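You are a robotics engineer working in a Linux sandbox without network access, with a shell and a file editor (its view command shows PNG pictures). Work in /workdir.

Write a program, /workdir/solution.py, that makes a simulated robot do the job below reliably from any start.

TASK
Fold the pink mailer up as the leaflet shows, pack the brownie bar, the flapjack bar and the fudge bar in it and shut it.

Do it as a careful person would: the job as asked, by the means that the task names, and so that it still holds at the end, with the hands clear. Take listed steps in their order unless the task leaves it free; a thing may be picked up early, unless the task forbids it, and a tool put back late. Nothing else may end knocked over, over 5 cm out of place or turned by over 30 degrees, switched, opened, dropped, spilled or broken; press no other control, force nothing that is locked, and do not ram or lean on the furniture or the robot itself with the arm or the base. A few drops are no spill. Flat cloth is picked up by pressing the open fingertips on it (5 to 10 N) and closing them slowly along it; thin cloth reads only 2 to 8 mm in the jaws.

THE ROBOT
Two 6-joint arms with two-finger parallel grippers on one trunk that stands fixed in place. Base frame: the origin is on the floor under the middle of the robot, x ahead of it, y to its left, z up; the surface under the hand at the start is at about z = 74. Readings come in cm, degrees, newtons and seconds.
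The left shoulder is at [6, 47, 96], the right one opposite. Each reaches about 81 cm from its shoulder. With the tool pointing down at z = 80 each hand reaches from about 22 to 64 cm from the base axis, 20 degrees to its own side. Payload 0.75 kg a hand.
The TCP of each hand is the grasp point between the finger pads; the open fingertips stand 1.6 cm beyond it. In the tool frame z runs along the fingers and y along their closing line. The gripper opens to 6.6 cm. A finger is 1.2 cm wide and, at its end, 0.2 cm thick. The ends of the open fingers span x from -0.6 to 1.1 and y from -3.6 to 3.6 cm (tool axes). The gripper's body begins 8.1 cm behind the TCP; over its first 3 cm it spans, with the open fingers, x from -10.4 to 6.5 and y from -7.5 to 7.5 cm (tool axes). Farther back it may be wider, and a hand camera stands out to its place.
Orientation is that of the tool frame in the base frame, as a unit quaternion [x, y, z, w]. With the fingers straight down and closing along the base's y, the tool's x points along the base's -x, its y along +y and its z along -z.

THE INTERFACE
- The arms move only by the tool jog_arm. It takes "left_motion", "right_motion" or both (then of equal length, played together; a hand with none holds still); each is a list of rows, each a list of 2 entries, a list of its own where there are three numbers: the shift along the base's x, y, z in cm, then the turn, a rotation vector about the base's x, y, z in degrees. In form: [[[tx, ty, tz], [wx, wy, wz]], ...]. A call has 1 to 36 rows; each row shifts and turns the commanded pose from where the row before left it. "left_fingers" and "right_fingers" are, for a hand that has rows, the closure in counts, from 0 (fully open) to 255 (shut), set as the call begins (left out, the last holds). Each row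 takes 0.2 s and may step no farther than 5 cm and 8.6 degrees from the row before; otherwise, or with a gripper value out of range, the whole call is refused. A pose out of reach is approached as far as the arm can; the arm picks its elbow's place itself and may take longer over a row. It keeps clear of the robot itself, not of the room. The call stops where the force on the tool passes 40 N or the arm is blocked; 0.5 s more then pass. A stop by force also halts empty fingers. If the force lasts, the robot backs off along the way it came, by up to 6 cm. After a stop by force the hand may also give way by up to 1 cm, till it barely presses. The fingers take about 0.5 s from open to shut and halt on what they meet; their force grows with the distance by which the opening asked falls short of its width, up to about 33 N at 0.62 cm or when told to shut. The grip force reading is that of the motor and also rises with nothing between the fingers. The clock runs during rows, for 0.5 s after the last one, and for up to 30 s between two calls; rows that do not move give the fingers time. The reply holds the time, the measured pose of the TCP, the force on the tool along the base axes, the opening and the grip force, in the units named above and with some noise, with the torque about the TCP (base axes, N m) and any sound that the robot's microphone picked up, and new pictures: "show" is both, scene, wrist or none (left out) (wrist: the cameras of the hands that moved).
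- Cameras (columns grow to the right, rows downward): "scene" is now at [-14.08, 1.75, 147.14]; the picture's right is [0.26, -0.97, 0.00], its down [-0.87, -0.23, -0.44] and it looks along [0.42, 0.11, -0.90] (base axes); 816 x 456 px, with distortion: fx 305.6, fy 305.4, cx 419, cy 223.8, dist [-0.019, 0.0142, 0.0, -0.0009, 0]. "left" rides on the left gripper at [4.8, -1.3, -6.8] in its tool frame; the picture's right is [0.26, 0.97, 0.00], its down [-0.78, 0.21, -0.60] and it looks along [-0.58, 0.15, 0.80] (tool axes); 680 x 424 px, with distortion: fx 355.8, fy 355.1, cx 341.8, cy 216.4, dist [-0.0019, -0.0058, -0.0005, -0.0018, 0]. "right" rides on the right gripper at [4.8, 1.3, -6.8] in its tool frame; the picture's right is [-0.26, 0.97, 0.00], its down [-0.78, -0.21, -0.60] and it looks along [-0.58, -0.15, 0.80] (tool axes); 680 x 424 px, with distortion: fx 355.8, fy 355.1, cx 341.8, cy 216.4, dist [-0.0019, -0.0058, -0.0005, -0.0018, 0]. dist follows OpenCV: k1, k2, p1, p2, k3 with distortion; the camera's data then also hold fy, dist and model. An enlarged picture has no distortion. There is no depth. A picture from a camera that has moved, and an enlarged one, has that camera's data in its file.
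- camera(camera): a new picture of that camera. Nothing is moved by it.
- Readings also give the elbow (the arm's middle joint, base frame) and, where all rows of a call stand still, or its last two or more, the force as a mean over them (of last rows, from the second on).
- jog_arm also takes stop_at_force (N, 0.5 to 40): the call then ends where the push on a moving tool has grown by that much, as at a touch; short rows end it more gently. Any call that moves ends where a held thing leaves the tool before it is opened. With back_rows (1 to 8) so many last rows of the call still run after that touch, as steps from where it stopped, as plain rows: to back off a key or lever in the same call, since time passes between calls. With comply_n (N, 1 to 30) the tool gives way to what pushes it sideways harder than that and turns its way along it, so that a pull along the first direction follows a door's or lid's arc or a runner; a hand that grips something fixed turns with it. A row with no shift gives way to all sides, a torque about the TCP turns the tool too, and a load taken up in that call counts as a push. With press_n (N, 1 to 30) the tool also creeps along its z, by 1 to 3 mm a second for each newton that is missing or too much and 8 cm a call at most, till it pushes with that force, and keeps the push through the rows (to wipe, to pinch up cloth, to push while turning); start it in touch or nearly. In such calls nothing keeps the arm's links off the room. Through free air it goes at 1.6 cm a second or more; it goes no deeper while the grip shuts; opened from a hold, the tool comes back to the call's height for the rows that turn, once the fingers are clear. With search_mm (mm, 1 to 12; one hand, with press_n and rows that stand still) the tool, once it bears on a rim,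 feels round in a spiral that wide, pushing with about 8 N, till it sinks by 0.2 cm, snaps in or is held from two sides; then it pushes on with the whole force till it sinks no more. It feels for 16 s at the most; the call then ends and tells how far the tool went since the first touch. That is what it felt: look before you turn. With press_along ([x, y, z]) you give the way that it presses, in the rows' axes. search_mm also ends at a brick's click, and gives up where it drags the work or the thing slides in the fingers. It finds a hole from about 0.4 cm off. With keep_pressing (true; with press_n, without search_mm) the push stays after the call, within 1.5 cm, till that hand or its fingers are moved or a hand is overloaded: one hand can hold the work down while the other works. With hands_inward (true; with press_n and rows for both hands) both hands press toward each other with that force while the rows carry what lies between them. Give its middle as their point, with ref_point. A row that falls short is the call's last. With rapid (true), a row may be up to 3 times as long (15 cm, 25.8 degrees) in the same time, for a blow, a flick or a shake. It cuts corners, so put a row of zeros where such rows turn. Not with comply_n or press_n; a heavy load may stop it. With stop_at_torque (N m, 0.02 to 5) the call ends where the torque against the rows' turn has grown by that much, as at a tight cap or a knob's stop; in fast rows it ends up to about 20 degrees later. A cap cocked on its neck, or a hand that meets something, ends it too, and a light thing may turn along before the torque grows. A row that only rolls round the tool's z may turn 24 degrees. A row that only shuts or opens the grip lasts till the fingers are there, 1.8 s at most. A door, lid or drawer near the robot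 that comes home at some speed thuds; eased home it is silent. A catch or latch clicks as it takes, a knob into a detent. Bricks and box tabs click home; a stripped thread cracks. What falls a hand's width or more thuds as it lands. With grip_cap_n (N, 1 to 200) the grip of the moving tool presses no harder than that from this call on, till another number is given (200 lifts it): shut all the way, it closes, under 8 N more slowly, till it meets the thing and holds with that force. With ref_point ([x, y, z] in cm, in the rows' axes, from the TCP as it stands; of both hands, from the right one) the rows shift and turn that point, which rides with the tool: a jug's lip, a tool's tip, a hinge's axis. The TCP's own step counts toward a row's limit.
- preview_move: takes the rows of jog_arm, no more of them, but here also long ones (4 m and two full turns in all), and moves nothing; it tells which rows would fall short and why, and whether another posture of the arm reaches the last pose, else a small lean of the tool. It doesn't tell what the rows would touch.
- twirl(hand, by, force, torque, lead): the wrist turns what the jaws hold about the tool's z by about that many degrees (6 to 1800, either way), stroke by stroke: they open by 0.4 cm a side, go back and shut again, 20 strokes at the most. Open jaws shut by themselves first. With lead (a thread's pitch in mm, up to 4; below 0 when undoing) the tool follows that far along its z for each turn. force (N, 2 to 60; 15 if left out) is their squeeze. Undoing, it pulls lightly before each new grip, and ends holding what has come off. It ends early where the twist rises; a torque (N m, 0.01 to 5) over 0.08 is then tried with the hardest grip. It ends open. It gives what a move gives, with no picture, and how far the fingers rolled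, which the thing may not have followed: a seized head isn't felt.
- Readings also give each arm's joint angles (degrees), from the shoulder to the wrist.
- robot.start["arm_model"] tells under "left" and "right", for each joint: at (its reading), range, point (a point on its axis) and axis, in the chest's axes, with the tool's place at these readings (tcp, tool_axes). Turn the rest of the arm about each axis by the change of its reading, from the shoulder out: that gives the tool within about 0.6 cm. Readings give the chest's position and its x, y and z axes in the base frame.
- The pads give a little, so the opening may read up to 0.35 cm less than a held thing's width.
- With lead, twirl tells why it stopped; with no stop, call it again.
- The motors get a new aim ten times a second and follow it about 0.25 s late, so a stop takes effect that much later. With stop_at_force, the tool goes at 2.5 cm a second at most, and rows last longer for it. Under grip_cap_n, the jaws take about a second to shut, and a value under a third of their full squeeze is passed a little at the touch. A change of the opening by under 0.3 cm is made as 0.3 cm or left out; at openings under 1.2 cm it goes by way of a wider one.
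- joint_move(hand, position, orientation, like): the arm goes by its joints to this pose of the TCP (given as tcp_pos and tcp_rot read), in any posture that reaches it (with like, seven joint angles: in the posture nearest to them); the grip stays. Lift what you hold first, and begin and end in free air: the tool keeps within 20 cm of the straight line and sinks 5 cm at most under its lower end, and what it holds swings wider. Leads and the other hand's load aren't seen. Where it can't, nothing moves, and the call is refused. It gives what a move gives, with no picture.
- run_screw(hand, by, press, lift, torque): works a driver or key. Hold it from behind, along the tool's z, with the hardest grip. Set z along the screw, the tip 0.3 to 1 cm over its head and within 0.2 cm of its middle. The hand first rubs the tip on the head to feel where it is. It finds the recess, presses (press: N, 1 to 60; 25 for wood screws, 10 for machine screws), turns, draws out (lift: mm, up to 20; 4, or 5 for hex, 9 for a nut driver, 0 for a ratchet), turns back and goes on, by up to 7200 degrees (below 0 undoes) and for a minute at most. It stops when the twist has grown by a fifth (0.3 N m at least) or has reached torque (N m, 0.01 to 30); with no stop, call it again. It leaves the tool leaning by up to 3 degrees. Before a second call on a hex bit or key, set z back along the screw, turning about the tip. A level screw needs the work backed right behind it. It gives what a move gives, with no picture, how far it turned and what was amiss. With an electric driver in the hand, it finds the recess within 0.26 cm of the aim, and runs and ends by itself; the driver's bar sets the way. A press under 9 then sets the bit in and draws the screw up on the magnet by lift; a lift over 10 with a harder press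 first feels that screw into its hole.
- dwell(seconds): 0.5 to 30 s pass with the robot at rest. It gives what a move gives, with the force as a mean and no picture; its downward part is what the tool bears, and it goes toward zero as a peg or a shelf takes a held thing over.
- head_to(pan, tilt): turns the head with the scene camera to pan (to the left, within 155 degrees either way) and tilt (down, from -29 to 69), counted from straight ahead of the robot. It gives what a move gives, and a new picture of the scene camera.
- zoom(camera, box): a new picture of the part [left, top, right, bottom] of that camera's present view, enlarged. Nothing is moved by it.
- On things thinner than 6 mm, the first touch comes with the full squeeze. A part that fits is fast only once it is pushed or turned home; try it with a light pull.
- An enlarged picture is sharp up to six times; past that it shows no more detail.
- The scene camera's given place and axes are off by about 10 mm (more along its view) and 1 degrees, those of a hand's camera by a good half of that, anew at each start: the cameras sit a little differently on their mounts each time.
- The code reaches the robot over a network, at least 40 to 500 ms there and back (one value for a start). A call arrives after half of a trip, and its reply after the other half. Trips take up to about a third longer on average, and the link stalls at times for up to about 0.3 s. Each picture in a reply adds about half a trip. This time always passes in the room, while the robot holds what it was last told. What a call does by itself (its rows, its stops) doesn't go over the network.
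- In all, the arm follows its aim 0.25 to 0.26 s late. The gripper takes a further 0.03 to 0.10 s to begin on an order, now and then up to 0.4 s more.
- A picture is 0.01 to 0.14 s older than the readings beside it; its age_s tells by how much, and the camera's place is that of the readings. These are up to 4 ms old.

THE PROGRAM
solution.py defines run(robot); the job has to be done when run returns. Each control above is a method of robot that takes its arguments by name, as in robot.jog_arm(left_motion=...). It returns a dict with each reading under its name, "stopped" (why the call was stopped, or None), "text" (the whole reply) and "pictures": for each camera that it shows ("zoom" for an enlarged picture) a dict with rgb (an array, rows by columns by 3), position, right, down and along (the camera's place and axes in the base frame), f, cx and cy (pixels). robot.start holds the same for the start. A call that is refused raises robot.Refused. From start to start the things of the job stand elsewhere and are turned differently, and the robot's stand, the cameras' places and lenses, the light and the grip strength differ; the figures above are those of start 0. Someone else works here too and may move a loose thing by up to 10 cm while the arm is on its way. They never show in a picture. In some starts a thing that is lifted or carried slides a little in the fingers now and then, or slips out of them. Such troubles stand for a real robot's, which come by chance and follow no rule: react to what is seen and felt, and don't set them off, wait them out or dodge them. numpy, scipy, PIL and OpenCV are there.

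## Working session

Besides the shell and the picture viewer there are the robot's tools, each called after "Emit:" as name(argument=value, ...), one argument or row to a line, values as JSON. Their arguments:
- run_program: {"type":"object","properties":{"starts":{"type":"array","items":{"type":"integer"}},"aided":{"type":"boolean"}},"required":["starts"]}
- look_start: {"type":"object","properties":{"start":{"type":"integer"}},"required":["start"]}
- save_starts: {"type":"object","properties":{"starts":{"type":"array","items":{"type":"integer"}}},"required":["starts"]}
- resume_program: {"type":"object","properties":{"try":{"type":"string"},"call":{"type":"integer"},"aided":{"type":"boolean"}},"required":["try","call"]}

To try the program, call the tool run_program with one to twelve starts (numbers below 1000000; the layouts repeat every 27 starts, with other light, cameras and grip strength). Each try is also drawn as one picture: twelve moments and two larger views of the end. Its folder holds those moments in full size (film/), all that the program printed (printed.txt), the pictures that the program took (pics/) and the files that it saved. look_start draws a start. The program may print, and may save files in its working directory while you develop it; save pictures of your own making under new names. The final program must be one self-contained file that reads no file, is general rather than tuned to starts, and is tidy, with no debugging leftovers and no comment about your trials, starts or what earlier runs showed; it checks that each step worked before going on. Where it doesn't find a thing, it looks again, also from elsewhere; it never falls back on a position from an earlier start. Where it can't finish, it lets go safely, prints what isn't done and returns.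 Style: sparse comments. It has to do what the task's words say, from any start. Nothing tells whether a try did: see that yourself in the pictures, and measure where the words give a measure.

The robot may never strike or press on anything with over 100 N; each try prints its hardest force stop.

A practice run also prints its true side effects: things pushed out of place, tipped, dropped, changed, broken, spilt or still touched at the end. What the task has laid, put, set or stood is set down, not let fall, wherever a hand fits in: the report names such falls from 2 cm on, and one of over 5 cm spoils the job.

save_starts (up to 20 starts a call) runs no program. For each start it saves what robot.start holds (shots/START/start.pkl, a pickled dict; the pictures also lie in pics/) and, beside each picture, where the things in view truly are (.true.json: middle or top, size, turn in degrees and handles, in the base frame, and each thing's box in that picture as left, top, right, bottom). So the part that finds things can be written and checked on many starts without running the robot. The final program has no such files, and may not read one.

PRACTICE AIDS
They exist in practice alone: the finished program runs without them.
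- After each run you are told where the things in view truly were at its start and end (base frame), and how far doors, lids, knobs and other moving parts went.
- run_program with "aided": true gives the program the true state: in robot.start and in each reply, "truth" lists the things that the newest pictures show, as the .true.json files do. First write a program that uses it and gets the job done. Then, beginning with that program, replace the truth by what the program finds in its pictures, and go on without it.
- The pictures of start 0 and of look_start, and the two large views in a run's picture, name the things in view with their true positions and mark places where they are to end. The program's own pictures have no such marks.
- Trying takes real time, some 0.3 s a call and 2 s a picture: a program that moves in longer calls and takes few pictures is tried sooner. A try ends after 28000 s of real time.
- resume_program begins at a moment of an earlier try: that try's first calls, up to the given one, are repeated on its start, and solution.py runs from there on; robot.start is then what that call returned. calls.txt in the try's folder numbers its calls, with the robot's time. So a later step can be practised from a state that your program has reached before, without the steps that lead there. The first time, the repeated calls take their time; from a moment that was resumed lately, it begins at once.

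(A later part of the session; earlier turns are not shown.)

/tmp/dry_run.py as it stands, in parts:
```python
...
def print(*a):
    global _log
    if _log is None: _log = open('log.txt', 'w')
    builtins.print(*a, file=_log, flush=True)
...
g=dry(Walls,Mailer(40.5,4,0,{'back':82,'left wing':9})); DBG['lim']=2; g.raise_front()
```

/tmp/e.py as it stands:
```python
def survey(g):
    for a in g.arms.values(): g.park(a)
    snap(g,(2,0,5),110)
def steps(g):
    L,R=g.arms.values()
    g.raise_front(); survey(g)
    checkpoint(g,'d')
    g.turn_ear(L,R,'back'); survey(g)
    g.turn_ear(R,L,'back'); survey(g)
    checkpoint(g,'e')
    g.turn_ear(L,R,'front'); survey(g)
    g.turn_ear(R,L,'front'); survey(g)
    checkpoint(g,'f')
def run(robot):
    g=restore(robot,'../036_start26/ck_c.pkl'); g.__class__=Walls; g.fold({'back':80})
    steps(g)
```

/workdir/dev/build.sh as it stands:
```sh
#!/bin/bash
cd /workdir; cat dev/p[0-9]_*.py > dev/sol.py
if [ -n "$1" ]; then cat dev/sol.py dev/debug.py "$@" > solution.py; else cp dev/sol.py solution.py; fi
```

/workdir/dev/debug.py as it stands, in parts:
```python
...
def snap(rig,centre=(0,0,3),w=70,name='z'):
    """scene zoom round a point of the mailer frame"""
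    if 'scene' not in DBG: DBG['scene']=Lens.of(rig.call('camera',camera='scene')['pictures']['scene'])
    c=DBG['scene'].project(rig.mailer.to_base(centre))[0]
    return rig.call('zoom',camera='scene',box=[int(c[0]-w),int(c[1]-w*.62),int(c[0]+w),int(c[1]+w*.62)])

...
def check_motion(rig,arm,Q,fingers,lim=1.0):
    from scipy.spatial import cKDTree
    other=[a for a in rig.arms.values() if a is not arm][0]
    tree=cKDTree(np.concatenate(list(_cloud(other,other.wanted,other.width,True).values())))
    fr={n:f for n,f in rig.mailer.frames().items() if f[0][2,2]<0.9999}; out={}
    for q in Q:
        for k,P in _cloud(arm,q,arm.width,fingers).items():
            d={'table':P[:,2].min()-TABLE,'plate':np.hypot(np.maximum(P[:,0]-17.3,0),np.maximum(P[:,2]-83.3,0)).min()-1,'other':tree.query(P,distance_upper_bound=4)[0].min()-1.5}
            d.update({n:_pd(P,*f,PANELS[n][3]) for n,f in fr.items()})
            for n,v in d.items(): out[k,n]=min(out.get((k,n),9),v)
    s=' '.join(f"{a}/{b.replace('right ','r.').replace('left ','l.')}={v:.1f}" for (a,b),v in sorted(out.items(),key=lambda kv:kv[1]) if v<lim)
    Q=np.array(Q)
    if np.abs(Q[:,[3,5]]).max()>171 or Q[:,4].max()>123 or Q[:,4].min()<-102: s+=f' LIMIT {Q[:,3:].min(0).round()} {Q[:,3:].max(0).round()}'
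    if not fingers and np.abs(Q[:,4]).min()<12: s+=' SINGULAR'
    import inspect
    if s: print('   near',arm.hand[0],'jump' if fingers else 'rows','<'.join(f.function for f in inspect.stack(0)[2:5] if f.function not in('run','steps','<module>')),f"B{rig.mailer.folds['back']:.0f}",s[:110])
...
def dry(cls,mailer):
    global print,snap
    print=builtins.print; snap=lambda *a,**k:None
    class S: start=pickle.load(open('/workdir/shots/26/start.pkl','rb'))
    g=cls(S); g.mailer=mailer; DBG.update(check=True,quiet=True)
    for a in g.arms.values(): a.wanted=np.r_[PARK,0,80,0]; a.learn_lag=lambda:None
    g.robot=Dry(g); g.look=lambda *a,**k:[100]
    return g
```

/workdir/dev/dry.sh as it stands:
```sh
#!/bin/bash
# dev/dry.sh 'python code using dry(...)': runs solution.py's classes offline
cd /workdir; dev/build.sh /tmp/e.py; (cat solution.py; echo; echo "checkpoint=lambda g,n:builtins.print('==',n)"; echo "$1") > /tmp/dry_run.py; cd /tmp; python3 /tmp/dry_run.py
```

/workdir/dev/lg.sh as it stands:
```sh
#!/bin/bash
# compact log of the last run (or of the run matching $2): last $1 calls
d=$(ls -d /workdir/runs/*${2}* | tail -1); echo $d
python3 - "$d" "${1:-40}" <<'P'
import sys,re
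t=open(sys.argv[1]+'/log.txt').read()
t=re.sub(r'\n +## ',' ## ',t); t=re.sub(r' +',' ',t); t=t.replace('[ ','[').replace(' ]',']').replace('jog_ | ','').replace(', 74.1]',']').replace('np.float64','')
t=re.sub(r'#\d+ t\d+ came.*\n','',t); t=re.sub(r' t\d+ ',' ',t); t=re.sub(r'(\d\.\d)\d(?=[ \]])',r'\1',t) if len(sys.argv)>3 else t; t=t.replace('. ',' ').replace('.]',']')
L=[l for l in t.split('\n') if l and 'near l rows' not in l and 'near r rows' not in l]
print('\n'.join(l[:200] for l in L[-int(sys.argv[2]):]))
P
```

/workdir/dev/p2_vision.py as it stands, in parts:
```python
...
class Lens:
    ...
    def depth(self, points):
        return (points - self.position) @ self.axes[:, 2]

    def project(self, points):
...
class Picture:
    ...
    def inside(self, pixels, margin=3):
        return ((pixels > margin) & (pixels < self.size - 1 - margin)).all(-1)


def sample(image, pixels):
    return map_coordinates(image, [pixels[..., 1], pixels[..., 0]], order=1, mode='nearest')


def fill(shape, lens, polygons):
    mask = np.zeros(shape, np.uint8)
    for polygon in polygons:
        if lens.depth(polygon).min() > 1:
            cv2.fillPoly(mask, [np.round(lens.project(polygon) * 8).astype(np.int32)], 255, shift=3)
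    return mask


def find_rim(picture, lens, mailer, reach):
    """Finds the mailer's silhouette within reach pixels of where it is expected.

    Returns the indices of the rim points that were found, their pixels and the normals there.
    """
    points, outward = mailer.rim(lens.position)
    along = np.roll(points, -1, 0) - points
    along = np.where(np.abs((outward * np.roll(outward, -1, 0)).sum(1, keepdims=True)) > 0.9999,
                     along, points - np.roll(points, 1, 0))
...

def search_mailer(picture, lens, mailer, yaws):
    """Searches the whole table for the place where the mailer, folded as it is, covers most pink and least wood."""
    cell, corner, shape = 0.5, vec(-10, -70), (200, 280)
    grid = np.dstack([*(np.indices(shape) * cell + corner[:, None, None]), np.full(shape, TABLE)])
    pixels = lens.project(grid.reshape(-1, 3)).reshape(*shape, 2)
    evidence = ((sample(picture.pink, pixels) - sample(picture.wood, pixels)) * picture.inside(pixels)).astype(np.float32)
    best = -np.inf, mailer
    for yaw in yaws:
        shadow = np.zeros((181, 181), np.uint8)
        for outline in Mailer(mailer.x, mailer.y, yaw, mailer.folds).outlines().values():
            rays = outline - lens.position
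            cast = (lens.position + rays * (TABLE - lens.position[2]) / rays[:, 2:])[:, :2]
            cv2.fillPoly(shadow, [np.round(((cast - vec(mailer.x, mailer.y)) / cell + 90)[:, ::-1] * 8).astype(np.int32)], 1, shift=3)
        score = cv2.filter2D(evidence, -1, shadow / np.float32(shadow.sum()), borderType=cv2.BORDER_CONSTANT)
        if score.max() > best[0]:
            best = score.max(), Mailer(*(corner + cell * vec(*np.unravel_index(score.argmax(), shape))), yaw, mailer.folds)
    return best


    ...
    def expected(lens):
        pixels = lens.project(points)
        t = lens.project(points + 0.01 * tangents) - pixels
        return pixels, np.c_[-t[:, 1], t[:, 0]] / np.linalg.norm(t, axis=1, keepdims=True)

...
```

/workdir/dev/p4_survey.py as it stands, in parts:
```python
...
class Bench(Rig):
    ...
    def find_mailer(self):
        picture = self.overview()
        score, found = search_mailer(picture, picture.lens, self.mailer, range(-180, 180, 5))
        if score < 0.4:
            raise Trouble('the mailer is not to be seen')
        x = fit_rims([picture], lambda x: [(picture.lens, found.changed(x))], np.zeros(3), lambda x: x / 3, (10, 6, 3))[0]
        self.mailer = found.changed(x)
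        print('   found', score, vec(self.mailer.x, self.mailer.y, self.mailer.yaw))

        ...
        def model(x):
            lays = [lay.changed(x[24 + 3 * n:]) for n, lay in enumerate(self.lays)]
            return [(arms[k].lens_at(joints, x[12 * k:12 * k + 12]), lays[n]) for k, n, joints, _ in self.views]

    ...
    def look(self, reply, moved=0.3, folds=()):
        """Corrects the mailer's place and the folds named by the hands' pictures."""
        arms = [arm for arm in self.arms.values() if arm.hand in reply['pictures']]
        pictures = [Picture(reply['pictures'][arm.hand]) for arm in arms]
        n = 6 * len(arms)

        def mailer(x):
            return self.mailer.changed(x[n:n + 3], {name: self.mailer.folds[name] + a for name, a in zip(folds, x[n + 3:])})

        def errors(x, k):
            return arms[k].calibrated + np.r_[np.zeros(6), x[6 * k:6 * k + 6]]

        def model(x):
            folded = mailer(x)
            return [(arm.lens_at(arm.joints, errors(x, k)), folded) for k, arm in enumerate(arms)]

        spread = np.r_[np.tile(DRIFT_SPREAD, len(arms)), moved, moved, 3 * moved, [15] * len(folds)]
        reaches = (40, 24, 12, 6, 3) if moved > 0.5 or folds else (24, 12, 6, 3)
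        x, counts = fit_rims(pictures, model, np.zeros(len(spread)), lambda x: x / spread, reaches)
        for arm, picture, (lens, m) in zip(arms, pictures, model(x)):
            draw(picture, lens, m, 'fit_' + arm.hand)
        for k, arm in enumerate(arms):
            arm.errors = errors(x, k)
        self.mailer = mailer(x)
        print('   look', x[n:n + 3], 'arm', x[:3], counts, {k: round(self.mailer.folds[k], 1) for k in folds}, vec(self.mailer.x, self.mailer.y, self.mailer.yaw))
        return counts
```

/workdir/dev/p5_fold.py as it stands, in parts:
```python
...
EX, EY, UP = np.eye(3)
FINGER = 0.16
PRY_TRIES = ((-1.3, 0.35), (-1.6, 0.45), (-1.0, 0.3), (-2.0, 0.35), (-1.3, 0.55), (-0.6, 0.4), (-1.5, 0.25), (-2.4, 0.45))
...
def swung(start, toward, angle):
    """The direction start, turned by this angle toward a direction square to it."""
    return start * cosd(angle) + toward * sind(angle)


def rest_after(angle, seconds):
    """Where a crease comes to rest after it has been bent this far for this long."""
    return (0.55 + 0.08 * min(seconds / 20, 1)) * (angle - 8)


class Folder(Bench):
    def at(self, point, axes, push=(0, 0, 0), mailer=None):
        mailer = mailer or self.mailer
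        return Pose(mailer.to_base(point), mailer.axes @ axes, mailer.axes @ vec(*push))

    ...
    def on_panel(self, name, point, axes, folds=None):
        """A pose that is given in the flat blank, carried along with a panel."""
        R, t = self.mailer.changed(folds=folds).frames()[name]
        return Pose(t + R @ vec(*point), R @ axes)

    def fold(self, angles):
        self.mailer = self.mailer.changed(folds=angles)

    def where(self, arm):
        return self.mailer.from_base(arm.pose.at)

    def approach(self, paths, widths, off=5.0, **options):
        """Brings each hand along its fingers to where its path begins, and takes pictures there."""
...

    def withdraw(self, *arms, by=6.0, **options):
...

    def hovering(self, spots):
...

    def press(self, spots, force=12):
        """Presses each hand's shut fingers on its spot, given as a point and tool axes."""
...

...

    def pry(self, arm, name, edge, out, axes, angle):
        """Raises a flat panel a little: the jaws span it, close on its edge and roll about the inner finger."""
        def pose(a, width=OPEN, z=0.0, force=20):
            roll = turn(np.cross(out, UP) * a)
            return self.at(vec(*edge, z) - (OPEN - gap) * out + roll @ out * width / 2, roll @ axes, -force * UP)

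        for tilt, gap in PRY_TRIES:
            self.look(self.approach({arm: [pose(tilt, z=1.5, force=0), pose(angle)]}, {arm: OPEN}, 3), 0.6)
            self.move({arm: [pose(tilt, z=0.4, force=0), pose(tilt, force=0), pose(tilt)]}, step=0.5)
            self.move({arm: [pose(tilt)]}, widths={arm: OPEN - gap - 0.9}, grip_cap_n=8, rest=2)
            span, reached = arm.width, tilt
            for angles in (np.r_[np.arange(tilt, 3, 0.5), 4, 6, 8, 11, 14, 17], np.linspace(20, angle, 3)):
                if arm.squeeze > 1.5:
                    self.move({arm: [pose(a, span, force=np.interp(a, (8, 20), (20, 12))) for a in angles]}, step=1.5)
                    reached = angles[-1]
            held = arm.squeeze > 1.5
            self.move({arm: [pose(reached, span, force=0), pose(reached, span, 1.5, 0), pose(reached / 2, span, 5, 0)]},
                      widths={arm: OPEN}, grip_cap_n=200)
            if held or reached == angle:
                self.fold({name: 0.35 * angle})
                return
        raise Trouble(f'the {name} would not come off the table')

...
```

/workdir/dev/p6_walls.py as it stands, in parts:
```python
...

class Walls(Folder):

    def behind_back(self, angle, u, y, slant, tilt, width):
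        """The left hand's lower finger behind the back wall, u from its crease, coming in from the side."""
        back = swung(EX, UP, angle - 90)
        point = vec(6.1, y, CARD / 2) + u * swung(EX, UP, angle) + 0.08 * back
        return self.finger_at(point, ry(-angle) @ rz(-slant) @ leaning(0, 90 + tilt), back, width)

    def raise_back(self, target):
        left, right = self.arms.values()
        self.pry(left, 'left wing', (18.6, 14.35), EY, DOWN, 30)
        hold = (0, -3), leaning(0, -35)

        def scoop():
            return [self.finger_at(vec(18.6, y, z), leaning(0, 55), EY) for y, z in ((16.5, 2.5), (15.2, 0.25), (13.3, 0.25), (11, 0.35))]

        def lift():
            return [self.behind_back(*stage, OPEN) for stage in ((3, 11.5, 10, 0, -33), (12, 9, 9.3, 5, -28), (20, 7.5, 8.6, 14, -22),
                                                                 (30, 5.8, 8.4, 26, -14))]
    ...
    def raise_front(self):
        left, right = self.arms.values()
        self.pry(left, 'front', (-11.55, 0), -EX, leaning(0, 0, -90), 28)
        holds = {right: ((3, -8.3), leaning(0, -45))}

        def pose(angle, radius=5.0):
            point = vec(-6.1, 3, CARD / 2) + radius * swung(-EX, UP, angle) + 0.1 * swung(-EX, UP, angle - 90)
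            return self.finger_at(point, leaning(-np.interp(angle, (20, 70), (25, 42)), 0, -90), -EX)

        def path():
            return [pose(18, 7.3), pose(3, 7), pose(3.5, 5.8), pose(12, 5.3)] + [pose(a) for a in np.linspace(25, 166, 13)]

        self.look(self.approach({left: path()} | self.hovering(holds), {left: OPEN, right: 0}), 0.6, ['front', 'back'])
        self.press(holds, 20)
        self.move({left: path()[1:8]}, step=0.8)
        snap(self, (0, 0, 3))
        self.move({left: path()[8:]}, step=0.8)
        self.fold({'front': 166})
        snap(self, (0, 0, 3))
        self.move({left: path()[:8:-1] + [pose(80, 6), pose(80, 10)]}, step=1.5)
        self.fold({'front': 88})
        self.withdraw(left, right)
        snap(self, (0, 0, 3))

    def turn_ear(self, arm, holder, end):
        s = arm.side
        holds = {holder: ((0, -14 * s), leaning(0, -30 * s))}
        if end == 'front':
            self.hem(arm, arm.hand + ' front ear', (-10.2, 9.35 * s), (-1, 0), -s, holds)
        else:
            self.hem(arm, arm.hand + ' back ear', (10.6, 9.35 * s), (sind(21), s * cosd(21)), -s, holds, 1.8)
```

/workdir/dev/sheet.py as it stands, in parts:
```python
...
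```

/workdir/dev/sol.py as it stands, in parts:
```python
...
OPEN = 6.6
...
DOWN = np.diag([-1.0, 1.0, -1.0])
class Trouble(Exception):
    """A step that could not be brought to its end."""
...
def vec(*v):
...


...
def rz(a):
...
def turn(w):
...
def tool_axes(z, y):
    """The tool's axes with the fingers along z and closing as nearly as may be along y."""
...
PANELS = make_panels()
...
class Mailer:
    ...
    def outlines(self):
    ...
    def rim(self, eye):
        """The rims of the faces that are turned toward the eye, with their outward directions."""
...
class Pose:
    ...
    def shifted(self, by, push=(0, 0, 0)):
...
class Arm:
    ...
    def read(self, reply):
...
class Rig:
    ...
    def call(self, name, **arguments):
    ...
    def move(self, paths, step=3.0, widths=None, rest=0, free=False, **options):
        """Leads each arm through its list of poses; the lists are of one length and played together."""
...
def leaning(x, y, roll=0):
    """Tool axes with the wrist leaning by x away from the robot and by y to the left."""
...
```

```bash
cd /workdir
python3 - <<'E'
p='/workdir/dev/p2_vision.py'; t=open(p).read()
a=t.index('def find_rim('); b=t.index('def search_mailer(')
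t=t[:a]+'''def open_rim(picture, lens, mailer):
    """The rim points that should show against the table: their indices, pixels, normals and pixels to the cm."""
    points, outward = mailer.rim(lens.position)
    along = np.roll(points, -1, 0) - points
    along = np.where(np.abs((outward * np.roll(outward, -1, 0)).sum(1, keepdims=True)) > 0.9999,
                     along, points - np.roll(points, 1, 0))
    pixels = lens.project(points)
    tangent = lens.project(points + 0.05 * along) - pixels
    normal = np.c_[-tangent[:, 1], tangent[:, 0]] / (np.linalg.norm(tangent, axis=1, keepdims=True) + 1e-9)
    normal *= np.sign((normal * (lens.project(points + 0.05 * outward) - pixels)).sum(1, keepdims=True))
    mask = fill(picture.pink.shape, lens, mailer.outlines().values())
    scale = lens.focal[0] / np.maximum(lens.depth(points), 1)
    clear = (0.3 * scale).clip(3, 12)[:, None]
    free = (sample(mask, pixels + normal * clear) == 0) & (sample(mask, pixels + normal * 2 * clear) == 0)
    index = np.flatnonzero(free & picture.inside(pixels) & (lens.depth(points) > 3))
    return index, pixels[index], normal[index], scale[index]


def find_rim(picture, lens, mailer, reach):
    """Finds the mailer's silhouette within reach (cm) of where it is expected.

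    Returns the indices of the rim points that were found, their pixels, and normals as long as one over the tolerance.
    """
    index, pixels, normal, scale = open_rim(picture, lens, mailer)
    if not len(index):
        return index, pixels, normal
    reach = (reach * scale).clip(3, 140)[:, None]
    steps = np.arange(-int(reach.max()) - 10, reach.max() + 10.1, 0.5)
    line = pixels[:, None] + steps[:, None] * normal[:, None]
    pink = uniform_filter1d(sample(picture.pink, line), 5, axis=1)
    wood = uniform_filter1d(sample(picture.wood, line) * picture.inside(line, 1), 7, axis=1)
    score = (np.roll(pink, 4, 1) - np.roll(pink, -4, 1)) * np.roll(pink, 8, 1) * np.maximum(
        np.roll(wood, -8, 1), np.roll(wood, -14, 1))
    score *= (np.abs(steps) <= reach)
    best = (score * (1 - 0.4 * np.abs(steps) / reach)).argmax(1)
    rows = np.arange(len(index))
    window = np.clip(best[:, None] + np.arange(-5, 6), 0, len(steps) - 1)
    weight = score[rows[:, None], window].clip(0) ** 2 + 1e-9
    offset = (weight * steps[window]).sum(1, keepdims=True) / weight.sum(1, keepdims=True)
    good = score[rows, best] > 0.45
    return index[good], (pixels + offset * normal)[good], (normal / np.maximum(reach / 4, 1))[good]


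def agreement(picture, lens, mailer, within=0.25):
    """How many rim points show where they are expected, and how many plainly do not."""
    _, pixels, normal, scale = open_rim(picture, lens, mailer)
    step = normal * np.maximum(within * scale, 3)[:, None]
    seen = picture.inside(pixels + step) & picture.inside(pixels - step)
    (pink_in, wood_in), (pink_out, wood_out) = ((sample(picture.pink, p) > 0.5, sample(picture.wood, p) > 0.5)
                                                for p in (pixels - step, pixels + step))
    return vec((seen & pink_in & wood_out).sum(), (seen & (wood_in & wood_out | pink_in & pink_out)).sum())


def fit_rims(pictures, model, x, prior, reaches):
    """Fits x so that the mailer's silhouette matches in all pictures.

    model(x) gives a (lens, mailer) for each picture and prior(x) further residuals. Returns x
    and the counts of the rim points that agree and that do not.
    """
    for reach in reaches:
        found = [find_rim(picture, lens, mailer, reach) for picture, (lens, mailer) in zip(pictures, model(x))]

        def residuals(x):
            miss = np.concatenate([((lens.project(mailer.rim(lens.position)[0][index]) - pixels) * normal).sum(1)
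                                   for (lens, mailer), (index, pixels, normal) in zip(model(x), found)])
            return np.r_[np.sign(miss) * np.sqrt(np.log1p(miss * miss)), prior(x)]

        x = least_squares(residuals, x, max_nfev=12, xtol=1e-4, ftol=1e-4).x
    return x, sum(agreement(picture, *view) for picture, view in zip(pictures, model(x)))


'''+t[b:]
open(p,'w').write(t)
p='/workdir/dev/p4_survey.py'; t=open(p).read()
t=t.replace("lambda x: x / 3, (10, 6, 3))[0]","lambda x: x / 3, (3, 1.8, 0.8))[0]")
t=t.replace("reaches = (40, 24, 12, 6, 3) if moved > 0.5 or folds else (24, 12, 6, 3)\n        x, counts = fit_rims(pictures, model, np.zeros(len(spread)), lambda x: x / spread, reaches)",
"x, counts = fit_rims(pictures, model, np.zeros(len(spread)), lambda x: x / spread, (2.5, 1.4, 0.7, 0.35, 0.15))")
open(p,'w').write(t)
p='/workdir/dev/p5_fold.py'; t=open(p).read()
t=t.replace("""            self.look(self.approach({arm: [pose(tilt, z=1.5, force=0), pose(angle)]}, {arm: OPEN}, 3), 0.6)
            self.move({arm: [pose(tilt, z=0.4, force=0), pose(tilt, force=0), pose(tilt)]}, step=0.5)
            self.move({arm: [pose(tilt)]}, widths={arm: OPEN - gap - 0.9}, grip_cap_n=8, rest=2)
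""","""            self.look(self.approach({arm: [pose(tilt, z=6, force=0), pose(angle)]}, {arm: OPEN}, 3), 1.0)
            self.look(self.move({arm: [pose(tilt, z=1.8, force=0)]}, step=1.5, rest=1, free=True, show='wrist'))
            self.move({arm: [pose(tilt, z=0.8, force=0)]}, step=0.5, rest=1, free=True)
            self.move({arm: [pose(tilt, force=0), pose(tilt)]}, step=0.4)
            self.move({arm: [pose(tilt)]}, widths={arm: 4.5}, grip_cap_n=8, rest=3)
""")
open(p,'w').write(t)
p='/workdir/dev/p6_walls.py'; t=open(p).read()
t=t.replace("(-11.55, 0), -EX","(-12.35, 0), -EX")
open(p,'w').write(t)
E
dev/build.sh /tmp/e.py
```

```text
(no output)
```

Emit:
resume_program(
  try="036_start26",
  call=114,
  aided=true,
)

```text
start 26: the program ran to its end; ended at 594 s after 136 calls; force stops 0; side effects: none; picture: runs/039_start26/film.png
truly, at the start (base frame, cm): pink mailer middle [31.5, -3.0, 74.1], turned -87.0 degrees; brownie bar middle [32.6, 32.6, 74.9], turned 144.0 degrees; pink mailer inside top [31.9, -2.9, 74.2], turned -87.0 degrees; flapjack bar middle [30.5, -34.2, 74.8], turned 31.0 degrees; fudge bar middle [51.3, -31.8, 74.8], turned 109.0 degrees; pink mailer left outer wall middle [30.9, 9.8, 74.1], turned to 0.0 degrees (shut 90.0, open 0.0); pink mailer left back ear middle [40.1, 9.5, 74.1], turned to 0.0 degrees (shut 90.0, open 0.0); pink mailer left wall top middle [30.7, 13.2, 74.1], turned to 0.0 degrees (shut 90.0, open 0.0); pink mailer left inner wall middle [30.6, 16.6, 74.1], turned to 0.0 degrees (shut 90.0, open 0.0); pink mailer back wall middle [40.8, -2.5, 74.1], turned to -0.0 degrees (shut 90.0, open 0.0); pink mailer left front ear middle [21.8, 8.6, 74.1], turned to -0.0 degrees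 (shut 90.0, open 0.0); pink mailer left lid wing middle [49.6, 9.1, 74.1], turned to 0.0 degrees (shut 90.0, open 0.0); pink mailer right inner wall middle [32.5, -22.6, 74.1], turned to 0.0 degrees (shut 90.0, open 0.0); pink mailer right wall top middle [32.3, -19.2, 74.1], turned to 0.0 degrees (shut 90.0, open 0.0); pink mailer front wall middle [22.3, -3.4, 74.1], turned to 0.0 degrees (shut 90.0, open 0.0); pink mailer right outer wall middle [32.2, -15.7, 74.1], turned to 0.0 degrees (shut 90.0, open 0.0)
truly, at the end (base frame, cm): pink mailer middle [38.1, 4.1, 74.1], turned -86.0 degrees; brownie bar middle [32.6, 32.6, 74.9], turned 144.0 degrees; pink mailer inside top [38.5, 4.1, 74.2], turned -86.0 degrees; flapjack bar middle [30.5, -34.2, 74.8], turned 31.0 degrees; fudge bar middle [51.3, -31.8, 74.8], turned 109.0 degrees; pink mailer left lid wing middle [46.4, 15.9, 86.3], turned to 8.5 degrees (shut 90.0, open 0.0); pink mailer tuck flap middle [50.0, 4.9, 94.5], turned to 0.1 degrees (shut 90.0, open 0.0); pink mailer lid middle [47.5, 4.8, 86.0], turned to -1.5 degrees (shut 90.0, open 0.0); pink mailer left back ear middle [43.9, 16.6, 77.1], turned to 4.2 degrees (shut 90.0, open 0.0); pink mailer right inner wall middle [39.5, -15.5, 74.1], turned to 0.2 degrees (shut 90.0, open 0.0); pink mailer left inner wall middle [36.7, 23.7, 74.2], turned to 0.8 degrees (shut 90.0, open 0.0); pink mailer right lid wing middle [48.4, -6.4, 86.2], turned to -1.0 degrees (shut 90.0, open 0.0); pink mailer left wall top middle [36.9, 20.3, 74.1], turned to 1.2 degrees (shut 90.0, open 0.0); pink mailer right wall top middle [39.2, -12.1, 74.1], turned to 0.3 degrees (shut 90.0, open 0.0); pink mailer left outer wall middle [37.1, 16.9, 74.1], turned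 to -0.0 degrees (shut 90.0, open 0.0); pink mailer left front ear middle [28.1, 15.5, 74.3], turned to 1.3 degrees (shut 90.0, open 0.0)
truly, parts that move: pink mailer left outer wall turns from 90 (shut) to 0 (open) degrees: 0 at the start, -2.6 to 2 on the way, -0 at the end; pink mailer left back ear turns from 90 (shut) to 0 (open) degrees: 0 at the start, 0 to 12.5 on the way, 4.2 at the end; pink mailer left wall top turns from 90 (shut) to 0 (open) degrees: 0 at the start, 0 to 1.2 on the way, 1.2 at the end; pink mailer left inner wall turns from 90 (shut) to 0 (open) degrees: 0 at the start, 0 to 0.8 on the way, 0.8 at the end; pink mailer back wall turns from 90 (shut) to 0 (open) degrees: -0 at the start, -0 to 106.9 on the way, 75.1 at the end; pink mailer left front ear turns from 90 (shut) to 0 (open) degrees: -0 at the start, -0 to 1.4 on the way, 1.3 at the end; pink mailer left lid wing turns from 90 (shut) to 0 (open) degrees: 0 at the start, 0 to 12 on the way, 8.5 at the end; pink mailer right inner wall turns from 90 (shut) to 0 (open) degrees: 0 at the start, 0 to 0.2 on the way, 0.2 at the end
```

```bash
cd /workdir; dev/lg.sh 120 | cut -c1-190; python3 dev/sheet.py . zoom 4
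```

```text
/workdir/runs/039_start26
#121 l [-9.38 -0.23 0.04] e[0.02 -0.23 0.11] F[-1 3 22] w6.60/0
#122 l [-9.35 -0.25 0.04] e[0.05 -0.25 0.11] F[1 -1 24] w5.58/8
#123 l [-8.68 0.02 0.8] e[0.09 0.02 -0.02] F[-7 8 13] w4.47/0
#124 l [-9.27 -0.1 5.21] e[-0.41 -0.1 -0.21] F[10 -13 -3] w6.56/0
#126 l [-9.52 0.04 5.61] e[-0.02 0.04 -0.3] F[0 -1 4] w6.56/0 ## [[41.0, 4.0] -1 t0] B=78 Lid=-0.6 lfe=1.1 lbe=1.0 rbe=-1.3
 look [0.01 0.12 0.11] arm [-0 -0 -0.04] [55 1] {} [40.48 3.76 -0.75]
#127 l [-9.54 -0.03 1.54] e[-0.04 -0.03 -0.17] F[1 -1 4] w6.56/0 ## [[41.0, 4.0] -1 t0] B=78 Lid=-0.6 lfe=1.1 lbe=1.0 rbe=-1.3
 look [0.02 -0.16 -0.06] arm [-0 0.01 -0.01] [28 1] {} [40.5 3.6 -0.81]
#128 l [-9.33 -0.19 0.91] e[0.17 -0.19 0.2] F[-3 3 1] w6.56/0
#129 l [-9.26 -0.34 0.1] e[0.24 -0.34 0.2] F[2 -4 16] w6.53/0
#130 l [-9.65 -0.37 0.09] e[-0.15 -0.37 0.19] F[-1 -1 19] w5.76/6
#131 l [-9.03 -0.15 0.86] e[-0.08 -0.15 0.02] F[-5 5 11] w4.40/0
#132 l [-9.16 -0.15 5.49] e[-0.11 -0.15 0.07] F[10 -13 -4] w6.60/0
#134 l [-9.38 0.06 6.06] e[-0.03 0.06 0.11] F[2 -2 4] w6.60/0 ## [[41.6, 4.2] -1 t0] B=76 Lid=-0.6 lfe=1.1 lbe=1.0 rbe=-1.3
 look [0.53 0.27 0.06] arm [-0 -0 -0.04] [54 0] {} [41.03 3.88 -0.74]
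#135 l [-9.27 0.1 1.78] e[0.08 0.1 0.04] F[1 -2 3] w6.60/0 ## [[41.6, 4.2] -1 t0] B=76 Lid=-0.6 lfe=1.1 lbe=1.0 rbe=-1.3
 look [-0.02 -0.09 -0.01] arm [0 0 -0.02] [28 1] {} [41.01 3.79 -0.75]
#136 l [-9.38 0.13 0.7] e[-0.03 0.13 -0.04] F[-6 11 2] w6.60/0
#137 l [-9.2 -0.13 0.08] e[0.15 -0.13 0.14] F[-5 7 23] w6.54/0
#138 l [-8.77 -0.16 0.04] e[0.58 -0.16 0.1] F[-1 1 22] w5.63/6
#139 l [-8.25 -0.09 0.83] e[0.49 -0.09 0.01] F[-5 7 14] w4.57/0
#140 l [-9.1 -0.41 5.36] e[-0.26 -0.41 -0.05] F[10 -13 -4] w6.58/0
#142 l [-9.5 -0.01 5.84] e[-0.11 -0.01 -0.05] F[2 -3 4] w6.58/0 ## [[41.9, 3.9] -1 t0] B=75 Lid=-0.6 lfe=1.1 lbe=1.0 rbe=-1.3
 look [0.3 -0.23 0.06] arm [-0 0 -0.04] [55 1] {} [41.31 3.56 -0.69]
#143 l [-9.3 -0.16 1.79] e[0.1 -0.16 0.1] F[-7 11 4] w6.58/0 ## [[41.9, 3.9] -1 t0] B=75 Lid=-0.6 lfe=1.1 lbe=1.0 rbe=-1.3
 look [0.04 -0.09 -0.02] arm [-0 0 -0.03] [27 1] {} [41.36 3.47 -0.71]
#144 l [-9.33 -0.17 0.57] e[0.07 -0.17 -0.11] F[-6 9 3] w6.58/0
#145 l [-9.23 -0.38 0.08] e[0.17 -0.38 0.19] F[-2 3 20] w6.56/0
#146 l [-9.58 -0.41 0.04] e[-0.18 -0.41 0.16] F[-1 -1 22] w5.80/5
#147 l [-8.94 -0.32 0.83] e[-0.06 -0.32 -0.01] F[-7 6 11] w4.51/0
#148 l [-9.31 -0.26 5.37] e[-0.34 -0.26 -0.06] F[10 -13 -4] w6.60/0
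#150 l [-9.68 -0.14 5.91] e[-0.08 -0.14 -0.01] F[2 -1 4] w6.60/0 ## [[42.5, 3.9] -1 t0] B=74 Lid=-0.6 lfe=1.1 lbe=1.0 rbe=-1.3
 look [0.54 0.03 -0.54] arm [-0 -0 -0.04] [54 1] {} [41.9 3.51 -1.26]
#151 l [-9.83 0 1.73] e[-0.23 0 0] F[-1 1 3] w6.60/0 ## [[42.5, 3.9] -1 t0] B=74 Lid=-0.6 lfe=1.1 lbe=1.0 rbe=-1.3
 look [0.02 -0.07 -0.01] arm [-0 0 -0.01] [28 1] {} [41.91 3.44 -1.27]
#152 l [-9.7 -0 0.81] e[-0.1 -0 0.08] F[-6 7 3] w6.60/0
#153 l [-9.54 -0.18 0.07] e[0.05 -0.18 0.15] F[-6 8 23] w6.56/0
#154 l [-9.2 -0.16 0.09] e[0.39 -0.16 0.16] F[-2 1 21] w5.46/7
#155 l [-8.62 -0.12 0.84] e[0.29 -0.12 0.05] F[-6 7 13] w4.51/0
#156 l [-9.12 -0.18 5.38] e[-0.12 -0.18 -0.02] F[11 -13 -4] w6.60/0
#158 l [-9.53 -0.09 5.98] e[-0.08 -0.09 0.02] F[1 -2 4] w6.60/0 ## [[43.1, 3.8] -1 t0] B=74 Lid=-0.6 lfe=1.1 lbe=1.0 rbe=-1.2
 look [0.61 -0.01 0.3] arm [-0 0 -0.04] [54 1] {} [42.52 3.43 -0.97]
#159 l [-9.6 -0.02 1.81] e[-0.15 -0.02 0.04] F[-8 11 2] w6.60/0 ## [[43.1, 3.8] -1 t0] B=74 Lid=-0.6 lfe=1.1 lbe=1.0 rbe=-1.2
 look [0.03 -0.1 -0.03] arm [-0 0 -0.01] [28 1] {} [42.55 3.32 -1]
#160 l [-9.47 -0.1 0.73] e[-0.02 -0.1 -0.03] F[-7 11 3] w6.60/0
#161 l [-9.27 -0.34 0.11] e[0.18 -0.34 0.15] F[-2 0 19] w6.58/0
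#162 l [-9.16 -0.32 0.11] e[0.29 -0.32 0.14] F[-3 3 18] w6.36/9
#163 l [-8.66 -0.07 0.83] e[0.53 -0.07 -0.1] F[-5 5 11] w4.62/0
#164 l [-9.45 -0.28 5.44] e[-0.16 -0.28 -0.03] F[12 -14 -4] w6.60/0
#166 l [-9.22 -0.07 5.91] e[0.08 -0.07 -0] F[1 -1 3] w6.60/0 ## [[42.9, 3.9] -1 t0] F=1.0 B=73 Lid=-0.6 lfe=1.0 lbe=1.0 rbe=-1.2
 look [-0.25 0.25 -0.1] arm [0 -0 -0.06] [55 1] {} [42.3 3.58 -1.1]
#167 l [-9.12 0.11 1.75] e[0.18 0.11 0.03] F[2 -3 2] w6.60/0 ## [[42.9, 3.9] -1 t0] F=1.0 B=73 Lid=-0.6 lfe=1.0 lbe=1.0 rbe=-1.2
 look [-0.01 -0.16 -0.11] arm [0 0.01 -0.03] [27 2] {} [42.29 3.42 -1.21]
#168 l [-9.27 -0.05 0.74] e[0.03 -0.05 0.03] F[-7 10 2] w6.60/0
#169 l [-9.19 -0.2 0.07] e[0.1 -0.2 0.15] F[-0 2 21] w6.60/0
#170 l [-9.25 -0.19 0.05] e[0.05 -0.19 0.14] F[1 -2 22] w5.71/6
#171 l [-9.03 -0.13 0.98] e[-0.3 -0.13 0.15] F[-8 9 17] w5.53/4
#172 l [-8.43 -0.13 1.27] e[0.09 -0.13 -0.07] F[-10 8 10] w4.56/0
#173 l [-8.85 -0.01 5.63] e[-0.08 -0.01 -0.06] F[12 -14 -4] w6.56/0
#176 l [-9.8 3.17 3.63] e[0.21 0.17 -0.03] F[-4 9 3] w6.56/0 | r [3.02 -8.63 2.62] e[0.02 -0.33 0.12] F[-8 -6 5] w0.00/25 ## [[42.8, 3.9] 0 t0] F=3.0 B=73 Lid=-0.6 lfe=1.0 rbe=-1.2
 look [-0.14 0.32 1.02] arm [0.01 0.02 -0.04] [73 2] {'front': (3.4), 'back': (73.3)} [42.15 3.74 -0.2]
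#177 r [2.96 -8.18 -0.03] e[-0.04 0.12 -0.13] F[-5 -6 18] w0.00/24
#178 l [-6.34 2.93 6.5] e[-0.31 -0.07 0.02] F[5 -10 -4] w6.56/0
#179 zoom ## [[42.8, 3.9] 0 t0] F=3.3 B=73 Lid=-0.6 lfe=1.0 rbe=-1.2
#180 l [0.94 2.88 3.73] e[-0.3 -0.12 0.09] F[-6 9 5] w6.56/0
#181 zoom ## [[42.8, 3.9] 0 t0] F=3.3 B=73 Lid=-0.6 lbe=1.0 rbe=-1.2
#182 l [-5.74 2.98 11.84] e[-0.32 -0.02 -0.33] F[0 2 -6] w6.56/0
#183 l [-9.88 3.02 16.54] e[-0.44 0.02 -0.09] F[5 -11 -3] w6.56/0 | r [2.72 -12.68 3.73] e[-0.28 -0.13 -0.61] F[8 6 -7] w0.00/25
#184 zoom ## [[42.8, 3.9] 0 t0] F=3.3 B=73 Lid=-0.6 lfe=1.0 rbe=-1.2
#187 zoom ## [[42.8, 3.9] 0 t0] lw=8.9
=== checkpoint d at call 187
#191 l [12.76 14.56 3.75] e[-0.29 -0.71 -0.07] F[-16 2 7] w6.56/0 | r [0.03 -13.85 2.69] e[0.03 0.15 0.19] F[-8 -6 4] w0.00/24 ## [[42.8, 3.9] 0 t0] lbe=1.0 rbe=-1.2 lw=8.9
 look [0.15 0.19 -0.23] arm [-0 0 0] [11 18] {'back': (68.8)} [42.3 3.92 -0.43]
#192 r [-0.07 -13.88 0.08] e[-0.07 0.12 -0.02] F[-5 -5 15] w0.00/24
#193 l [8.43 8.36 4.37] e[0.7 0.81 0.1] F[-11 6 6] w6.54/0
#194 zoom ## [[42.8, 4.0, 74.2] 0 t0] B=107 rfe=1.3 lbe=11 rbe=-1.2 lo=-1.9 lt=0.9 ro=0.5 lw=8.9 rw=-4.4
#195 l [7.64 7.26 4.35] e[-0.08 -0.29 0.08] F[1 1 1] w0.22/0
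#196 zoom ## [[42.8, 4.0] 0 t0] B=91 Lid=-0.4 rfe=1.3 lbe=11 rbe=-1.2 lt=0.9 lw=8.9
#197 l [7.81 7.33 4.36] e[0.09 -0.22 0.09] F[5 -0 0] w6.58/0
#198 l [7.04 8.7 4.38] e[-0.37 -0.02 -0.01] F[13 -4 -8] w6.60/0
#199 l [7.79 14.2 6.21] e[-0.39 -0.13 -0.19] F[13 -2 -8] w6.60/0 | r [-0.41 -16.98 4.7] e[-0.41 0.02 -0.59] F[9 6 -6] w0.00/25
 near l jump park<survey B69 fing/l.wing=0.0
#202 zoom ## [[40.1, 3.6] 12 t0] Lid=-0.7 rfe=1.3 rbe=-1.3 rt=0.3 lw=12 rw=-1.2
 near r jump go<approach<hem B69 cam/table=0.8
#207 l [-0.61 13.81 2.41] e[-0.61 -0.19 -0.09] F[-7 5 5] w0.00/24 | r [13.13 -15.06 3.13] e[-0.19 0.2 -0.12] F[-15 -5 7] w6.56/0 ## [[40.1, 3.6] 12 t0] B=74 lbe=4.4 rbe=-1.3 lt=0.9 li=0.8 rt
 look [-1.07 0.19 3.22] arm [0 0 0] [31 54] {'back': (69.6)} [41.23 4.12 2.79]
#208 l [-0.01 13.76 0.13] e[-0.01 -0.24 0.03] F[-3 -0 14] w0.00/24
#209 r [13.15 -13.31 2.93] e[5.48 -5.76 -1.36] F[-17 -5 9] w6.56/0 !!right hand out of reach, approrow 4 (row 4: joint 2 at its end (1 is at the shoulder); short by 0.8 cm and 1.0
#210 zoom ## [[40.2, 3.5] 11 t0] lfe=1.0 lbe=4.2 rbe=-1.3 lt=0.9 li=0.8 rt=0.3 lw=10 rw=-1.2
#211 r [7.9 -7.46 4.02] e[0.24 0.09 -0.27] F[16 5 -9] w0.36/0
#212 zoom ## [[40.2, 3.5, 74.2] 11 t1] B=83 Lid=-0.7 lbe=4.2 rbe=20 lo=0.6 lt=0.9 li=0.8 rt=0.3 lw=8.8 rw=-0.8
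#213 r [8.07 -7.67 3.99] e[0.4 -0.12 -0.3] F[11 3 -9] w6.56/0
#214 r [7.68 -8.54 4.08] e[0.34 0.19 -0.33] F[15 6 -9] w6.60/0
#215 l [-0.16 16.78 5.27] e[-0.16 -0.22 -0.02] F[8 -4 -6] w0.00/23 | r [8.57 -14.15 5.95] e[0.47 0.18 -0.48] F[13 4 -9] w6.60/0
 near r jump park<survey B70 fing/r.wing=0.4
#218 zoom ## [[38.1, 4.2] 4 t0] B=80 Lid=-1.6 lfe=1.3 lbe=4.2 lo=0.5 lt=1.2 li=0.8 lw=8.5 rw=-1.0
=== checkpoint e at call 218
#223 l [-11.89 12.72 6.79] e[0.04 0.26 -0.18] F[1 -2 4] w6.58/0 | r [0.06 -14.17 2.37] e[0.06 -0.17 -0.13] F[-8 -6 5] w0.00/24 ## [[38.1, 4.2] 4 t0] lfe=1.3 rfe=1.2 lbe=4.2 rbe=10 lo=0.5 lt=
 look [-0.01 0.29 -2.35] arm [0 -0.05 -0.05] [6 17] {'front': (88.0)} [41.21 4.41 0.44]
#224 r [-0 -13.95 0.05] e[-0 0.05 -0.05] F[0 -1 18] w0.00/24
#225 l [-6.51 6.97 4.38] e[-0.26 -0.08 0.21] F[-7 10 2] w6.58/0
#226 zoom ## [[38.1, 4.2] 5 t0] F=3.4 B=80 lfe=1.3 rfe=1.2 lbe=4.2 rbe=10 lo=0.5 lt=1.2 rt=0.3
#227 l [-6.48 6.89 4.23] e[-0.23 -0.16 0.05] F[-7 7 2] w0.36/0
#228 zoom ## [[38.1, 4.2] 5 t0] F=3.4 B=80 lfe=1.3 rfe=1.2 lbe=4.2 rbe=10 lo=0.5 lt=1.2 rt=0.3
#229 l [-6.43 6.87 4.24] e[-0.19 -0.18 0.07] F[-6 8 2] w6.60/0
#230 l [-5.79 8.45 4.15] e[0.11 -0.28 -0.03] F[9 -9 -4] w6.60/0
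#231 l [-6.14 8.8 10.11] e[-0.04 0.07 -0.07] F[-2 2 -6] w6.60/0 | r [-0.15 -17.11 4.66] e[-0.15 -0.11 -0.64] F[8 6 -6] w0.00/24
#234 zoom ## [[38.0, 4.2] 4 t0] Lid=-1.5 lfe=1.3 lbe=4.2 rbe=10 lo=0.4 lt=1.2 li=0.8 lw=8.5 rw=-1.0
#239 l [0 14.03 2.31] e[0 0.03 -0.19] F[-7 4 5] w0.00/24 | r [-12 -12.5 7.01] e[-0.08 -0.04 0.03] F[1 2 4] w6.60/0 ## [[38.0, 4.2] 4 t0] F=3.4 lfe=1.3 rfe=1.2 lbe=4.2 lo=0.4 lt=1.2 li=0.8 rt
 look [0 -0.27 0.41] arm [0 0 0] [2 17] {'front': (88.0)} [41.22 4.13 0.85]
#240 l [0.18 13.77 0.14] e[0.18 -0.23 0.04] F[-6 5 15] w0.00/24
#241 r [-6.56 -6.75 4.11] e[-0.32 0.3 -0.07] F[-8 -11 3] w6.60/0
#242 zoom ## [[38.1, 4.1] 4 t0] F=3.4 B=75 rfe=1.2 lbe=4.0 rbe=10 lt=1.2 li=0.8 rt=0.3 lw=8.5
#243 r [-6.53 -6.82 4.14] e[-0.29 0.23 -0.03] F[-6 -10 2] w0.31/0
#244 zoom ## [[38.1, 4.1] 4 t0] F=3.4 B=75 rfe=1.2 lbe=4.0 rbe=10 lt=1.2 li=0.8 rt=0.3 lw=8.5
#245 r [-6.36 -6.5 4.18] e[-0.12 0.55 0.01] F[3 4 2] w6.58/0
#246 r [-5.99 -8.93 3.32] e[-0.1 -0.21 -0.87] F[9 12 -4] w6.58/0
#247 l [0.14 16.81 5.31] e[0.14 -0.19 0.02] F[7 -4 -5] w0.00/24 | r [-5.92 -8.79 9.4] e[0.18 -0.06 -0.79] F[0 -0 -4] w6.58/0
#250 zoom ## [[38.1, 4.1] 4 t0] Lid=-1.5 lfe=1.3 lbe=4.2 lt=1.2 li=0.8 rt=0.3 lw=8.5 rw=-1.0
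=== checkpoint f at call 250
/workdir/runs/039_start26 17
```

```bash
cd /workdir
python3 - <<'E'
p='/workdir/dev/p5_fold.py'; t=open(p).read()
a=t.index('    def pry('); 
t=t[:a]+'''    def pry(self, arm, name, edge, out, axes, angle, enough):
        """Raises a flat panel a little: the jaws span it, close on its edge and roll about the inner finger."""
        def pose(a, width=OPEN, z=0.0, force=0):
            roll = turn(np.cross(out, UP) * a)
            return self.at(vec(*edge, z) - (OPEN - gap) * out + roll @ out * width / 2, roll @ axes, -force * UP)

        tilt, gap = PRY_TRIES[0]
        self.look(self.approach({arm: [pose(tilt, z=6), pose(angle)]}, {arm: OPEN}, 3), 1.0, [name])
        for tilt, gap in PRY_TRIES:
            if self.mailer.folds[name] >= enough:
                return
            self.look(self.move({arm: [pose(tilt, z=1.8)]}, step=1.5, rest=1, free=True, show='wrist'))
            self.move({arm: [pose(tilt, z=0.8)]}, step=0.5, rest=1, free=True)
            self.move({arm: [pose(tilt), pose(tilt, force=20)]}, step=0.4)
            self.move({arm: [pose(tilt, force=20)]}, widths={arm: OPEN - gap - 0.8}, grip_cap_n=8, rest=2)
            span = arm.width
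            angles = np.r_[np.arange(tilt, 3, 0.7), 4, 6, 9, np.arange(13, angle + 1, 4.5)]
            self.move({arm: [pose(a, span, force=np.interp(a, (8, 20), (20, 12))) for a in angles]}, step=2)
            reply = self.move({arm: [pose(angles[-1], span), pose(angles[-1], span, 1.5), pose(tilt, z=7), pose(tilt, z=6)]},
                              widths={arm: OPEN}, grip_cap_n=200, rest=1, show='wrist')
            self.look(reply, 1.0, [name])
        if self.mailer.folds[name] < enough:
            raise Trouble(f'the {name} would not come off the table')

    def hem(self, arm, name, along, stages, holds, seconds=0):
        """Sweeps a flap round its crease with one open finger and squeezes it flat, from where it springs back to square.

        A stage gives the finger's angle round the crease, its distance from it, its place along it and the hand's slant.
        """
        parent, pivot, axis, _ = PANELS[name]
        out = np.cross(UP, vec(*axis, 0))

        def pose(angle, radius, place, slant):
            axes = tool_axes(-swung(out, along, slant), UP)
            axes = axes @ rz(180 * (axes[:, 0] @ along > 0))
            point = vec(*pivot, 0) + place * along + radius * swung(out, UP, angle) - (OPEN + FINGER) / 2 * UP
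            return self.on_panel(parent, point, axes)

        def sweep():
            return [pose(*stage) for stage in stages]

        reply = self.approach({arm: [sweep()[0].shifted(-4 * sweep()[0].axes[:, 2])] + sweep()} | self.hovering(holds),
                              {arm: OPEN} | dict.fromkeys(holds, 0), 4)
        self.look(reply, 0.6, [parent])
        self.press(holds, 15)
        self.move({arm: sweep()[:4]}, step=1.0, free=True)
        snap(self, (0, 0, 4))
        self.move({arm: sweep()[4:]}, step=1.0, free=True)
        snap(self, (0, 0, 4))
        self.move({arm: sweep()[-1:]}, widths={arm: 0.3}, rest=1)
        snap(self, (0, 0, 4))
        if seconds:
            self.call('dwell', seconds=seconds)
        self.move({arm: sweep()[-1:]}, widths={arm: OPEN})
        self.fold({name: rest_after(172, seconds)})
        self.withdraw(arm, by=13, step=1.5)
        self.withdraw(*holds)
'''
open(p,'w').write(t)
p='/workdir/dev/p6_walls.py'; t=open(p).read()
t=t.replace("self.pry(left, 'left wing', (18.6, 14.35), EY, DOWN, 30)","self.pry(left, 'left wing', (18.6, 14.35), EY, DOWN, 27, 6)")
t=t.replace("self.pry(left, 'front', (-12.35, 0), -EX, leaning(0, 0, -90), 28)","self.pry(left, 'front', (-12.4, 4), -EX, leaning(0, 0, -90), 27, 6)")
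a=t.index('    def turn_ear(')
t=t[:a]+'''    def turn_ear(self, arm, holder, end):
        holds = {holder: ((0, -14 * arm.side), leaning(0, -30 * arm.side))}
        self.hem(arm, f'{arm.hand} {end} ear', EX if end == 'back' else -EX, EAR_SWEEP[end], holds)
'''
t=t.replace("class Walls(","""EAR_SWEEP = {
    'back': ((-25, 4.0, 7.6, 37), (0, 4.0, 7.6, 37), (25, 4.1, 7.5, 35), (45, 4.3, 7.7, 33), (65, 4.4, 8.5, 30), (90, 4.3, 9.6, 25),
             (105, 4.0, 10.2, 23), (118, 3.85, 10.6, 21)),
    'front': ((-25, 4.0, 7.6, 42), (0, 4.0, 7.6, 42), (25, 4.1, 7.5, 42), (45, 4.3, 7.5, 42), (65, 4.4, 7.6, 42), (90, 4.3, 8.0, 42),
              (105, 4.0, 8.4, 42), (122, 4.0, 8.6, 42)),
}


class Walls(""")
open(p,'w').write(t)
p='/workdir/dev/debug.py'; t=open(p).read()
t=t.replace("    if not fingers and np.abs(Q[:,4]).min()<12","    if Q[:,1].max()>66: s+=f' Q2={Q[:,1].max():.0f}'\n    if not fingers and np.abs(Q[:,4]).min()<12")
t=t.replace("g.look=lambda *a,**k:[100]","g.look=lambda r,m=0,folds=():g.fold({n:max(g.mailer.folds[n],8) for n in folds})")
open(p,'w').write(t)
E
dev/dry.sh "g=dry(Walls,Mailer(40.5,4,0,{'back':78,'left wing':9})); DBG['lim']=1.2; steps(g)"
```

```text
   near l rows approach<raise_front B78 rail/plate=1.1
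   near r rows approach<raise_front B78 d405/r.wing=0.7
   near r rows press<raise_front B78 d405/r.wing=0.8 rail/table=1.1
   near l rows raise_front B78 rail/plate=0.5
   near r rows withdraw<raise_front B78 rail/table=1.1
== d
   near l rows hem<turn_ear B78 cam/table=0.4
   near l rows hem<turn_ear B78 cam/table=0.9 d405/l.wing=0.9
   near l rows hem<turn_ear B78 d405/l.wing=0.9
   near l rows hem<turn_ear B78 d405/l.wing=0.9
   near l rows withdraw<hem<turn_ear B78 d405/l.wing=0.9
   near r rows hem<turn_ear B78 cam/table=0.4
   near r rows hem<turn_ear B78 d405/r.wing=0.8 cam/table=0.9
   near r rows hem<turn_ear B78 d405/r.wing=0.8
   near r rows hem<turn_ear B78 d405/r.wing=0.8
   near r rows withdraw<hem<turn_ear B78 d405/r.wing=0.8
== e
== f
```

```bash
cd /workdir; sed -i "s/'back': ((-25, 4.0, 7.6, 37), (0, 4.0, 7.6, 37), (25, 4.1, 7.5, 35), (45, 4.3, 7.7, 33)/'back': ((-25, 4.0, 7.8, 42), (0, 4.0, 7.6, 41), (25, 4.1, 7.5, 38), (45, 4.3, 7.7, 34)/" dev/p6_walls.py; dev/dry.sh "g=dry(Walls,Mailer(40.5,4,0,{'back':78,'left wing':9})); DBG['lim']=1.2; L,R=g.arms.values(); g.turn_ear(L,R,'back')"; cat > dev/lg.sh <<'E'
#!/bin/bash
# compact log of the last run (or of the run matching $2): last $1 lines; $3 = grep filter
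d=$(ls -d /workdir/runs/*${2}* | tail -1); echo $d
python3 - "$d" "${1:-40}" "${3:-.}" <<'P'
import sys,re
t=open(sys.argv[1]+'/log.txt').read()
t=re.sub(r'\n +## ',' ## ',t); t=re.sub(r' +',' ',t); t=t.replace('[ ','[').replace(' ]',']').replace('jog_ | ','').replace(', 74.1]',']').replace('np.float64','')
t=re.sub(r'#\d+ t\d+ came.*\n','',t); t=re.sub(r' t\d+ ',' ',t); t=t.replace('. ',' ').replace('.]',']')
t=re.sub(r' \w+=-?[0-2]\.\d\b','',t); t=re.sub(r' arm \[[^\]]*\]','',t); t=t.replace(' {}','').replace(' t0]',']')
L=[l for l in t.split('\n') if l and 'near l rows' not in l and 'near r rows' not in l and re.search(sys.argv[3],l)]
if sys.argv[3]!='.': L=[re.sub(r' [lr] \[.*##',' ##',l) if '##' in l and 'STOP' not in l and '!!' not in l else l for l in L]
print('\n'.join(l[:200] for l in L[-int(sys.argv[2]):]))
P
E
cat > dev/ls.sh <<'E'
#!/bin/bash
/workdir/dev/lg.sh ${1:-60} "$2" '##|STOP|!!|===|near|look|Trouble'
E
chmod +x dev/ls.sh; dev/build.sh /tmp/e.py
```

```text
   near l rows hem<turn_ear B78 d405/l.wing=0.8 cam/table=0.9
   near l rows hem<turn_ear B78 d405/l.wing=0.9 cam/table=1.0
   near l rows hem<turn_ear B78 d405/l.wing=0.9
   near l rows hem<turn_ear B78 d405/l.wing=0.9
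   near l rows withdraw<hem<turn_ear B78 d405/l.wing=0.9
```

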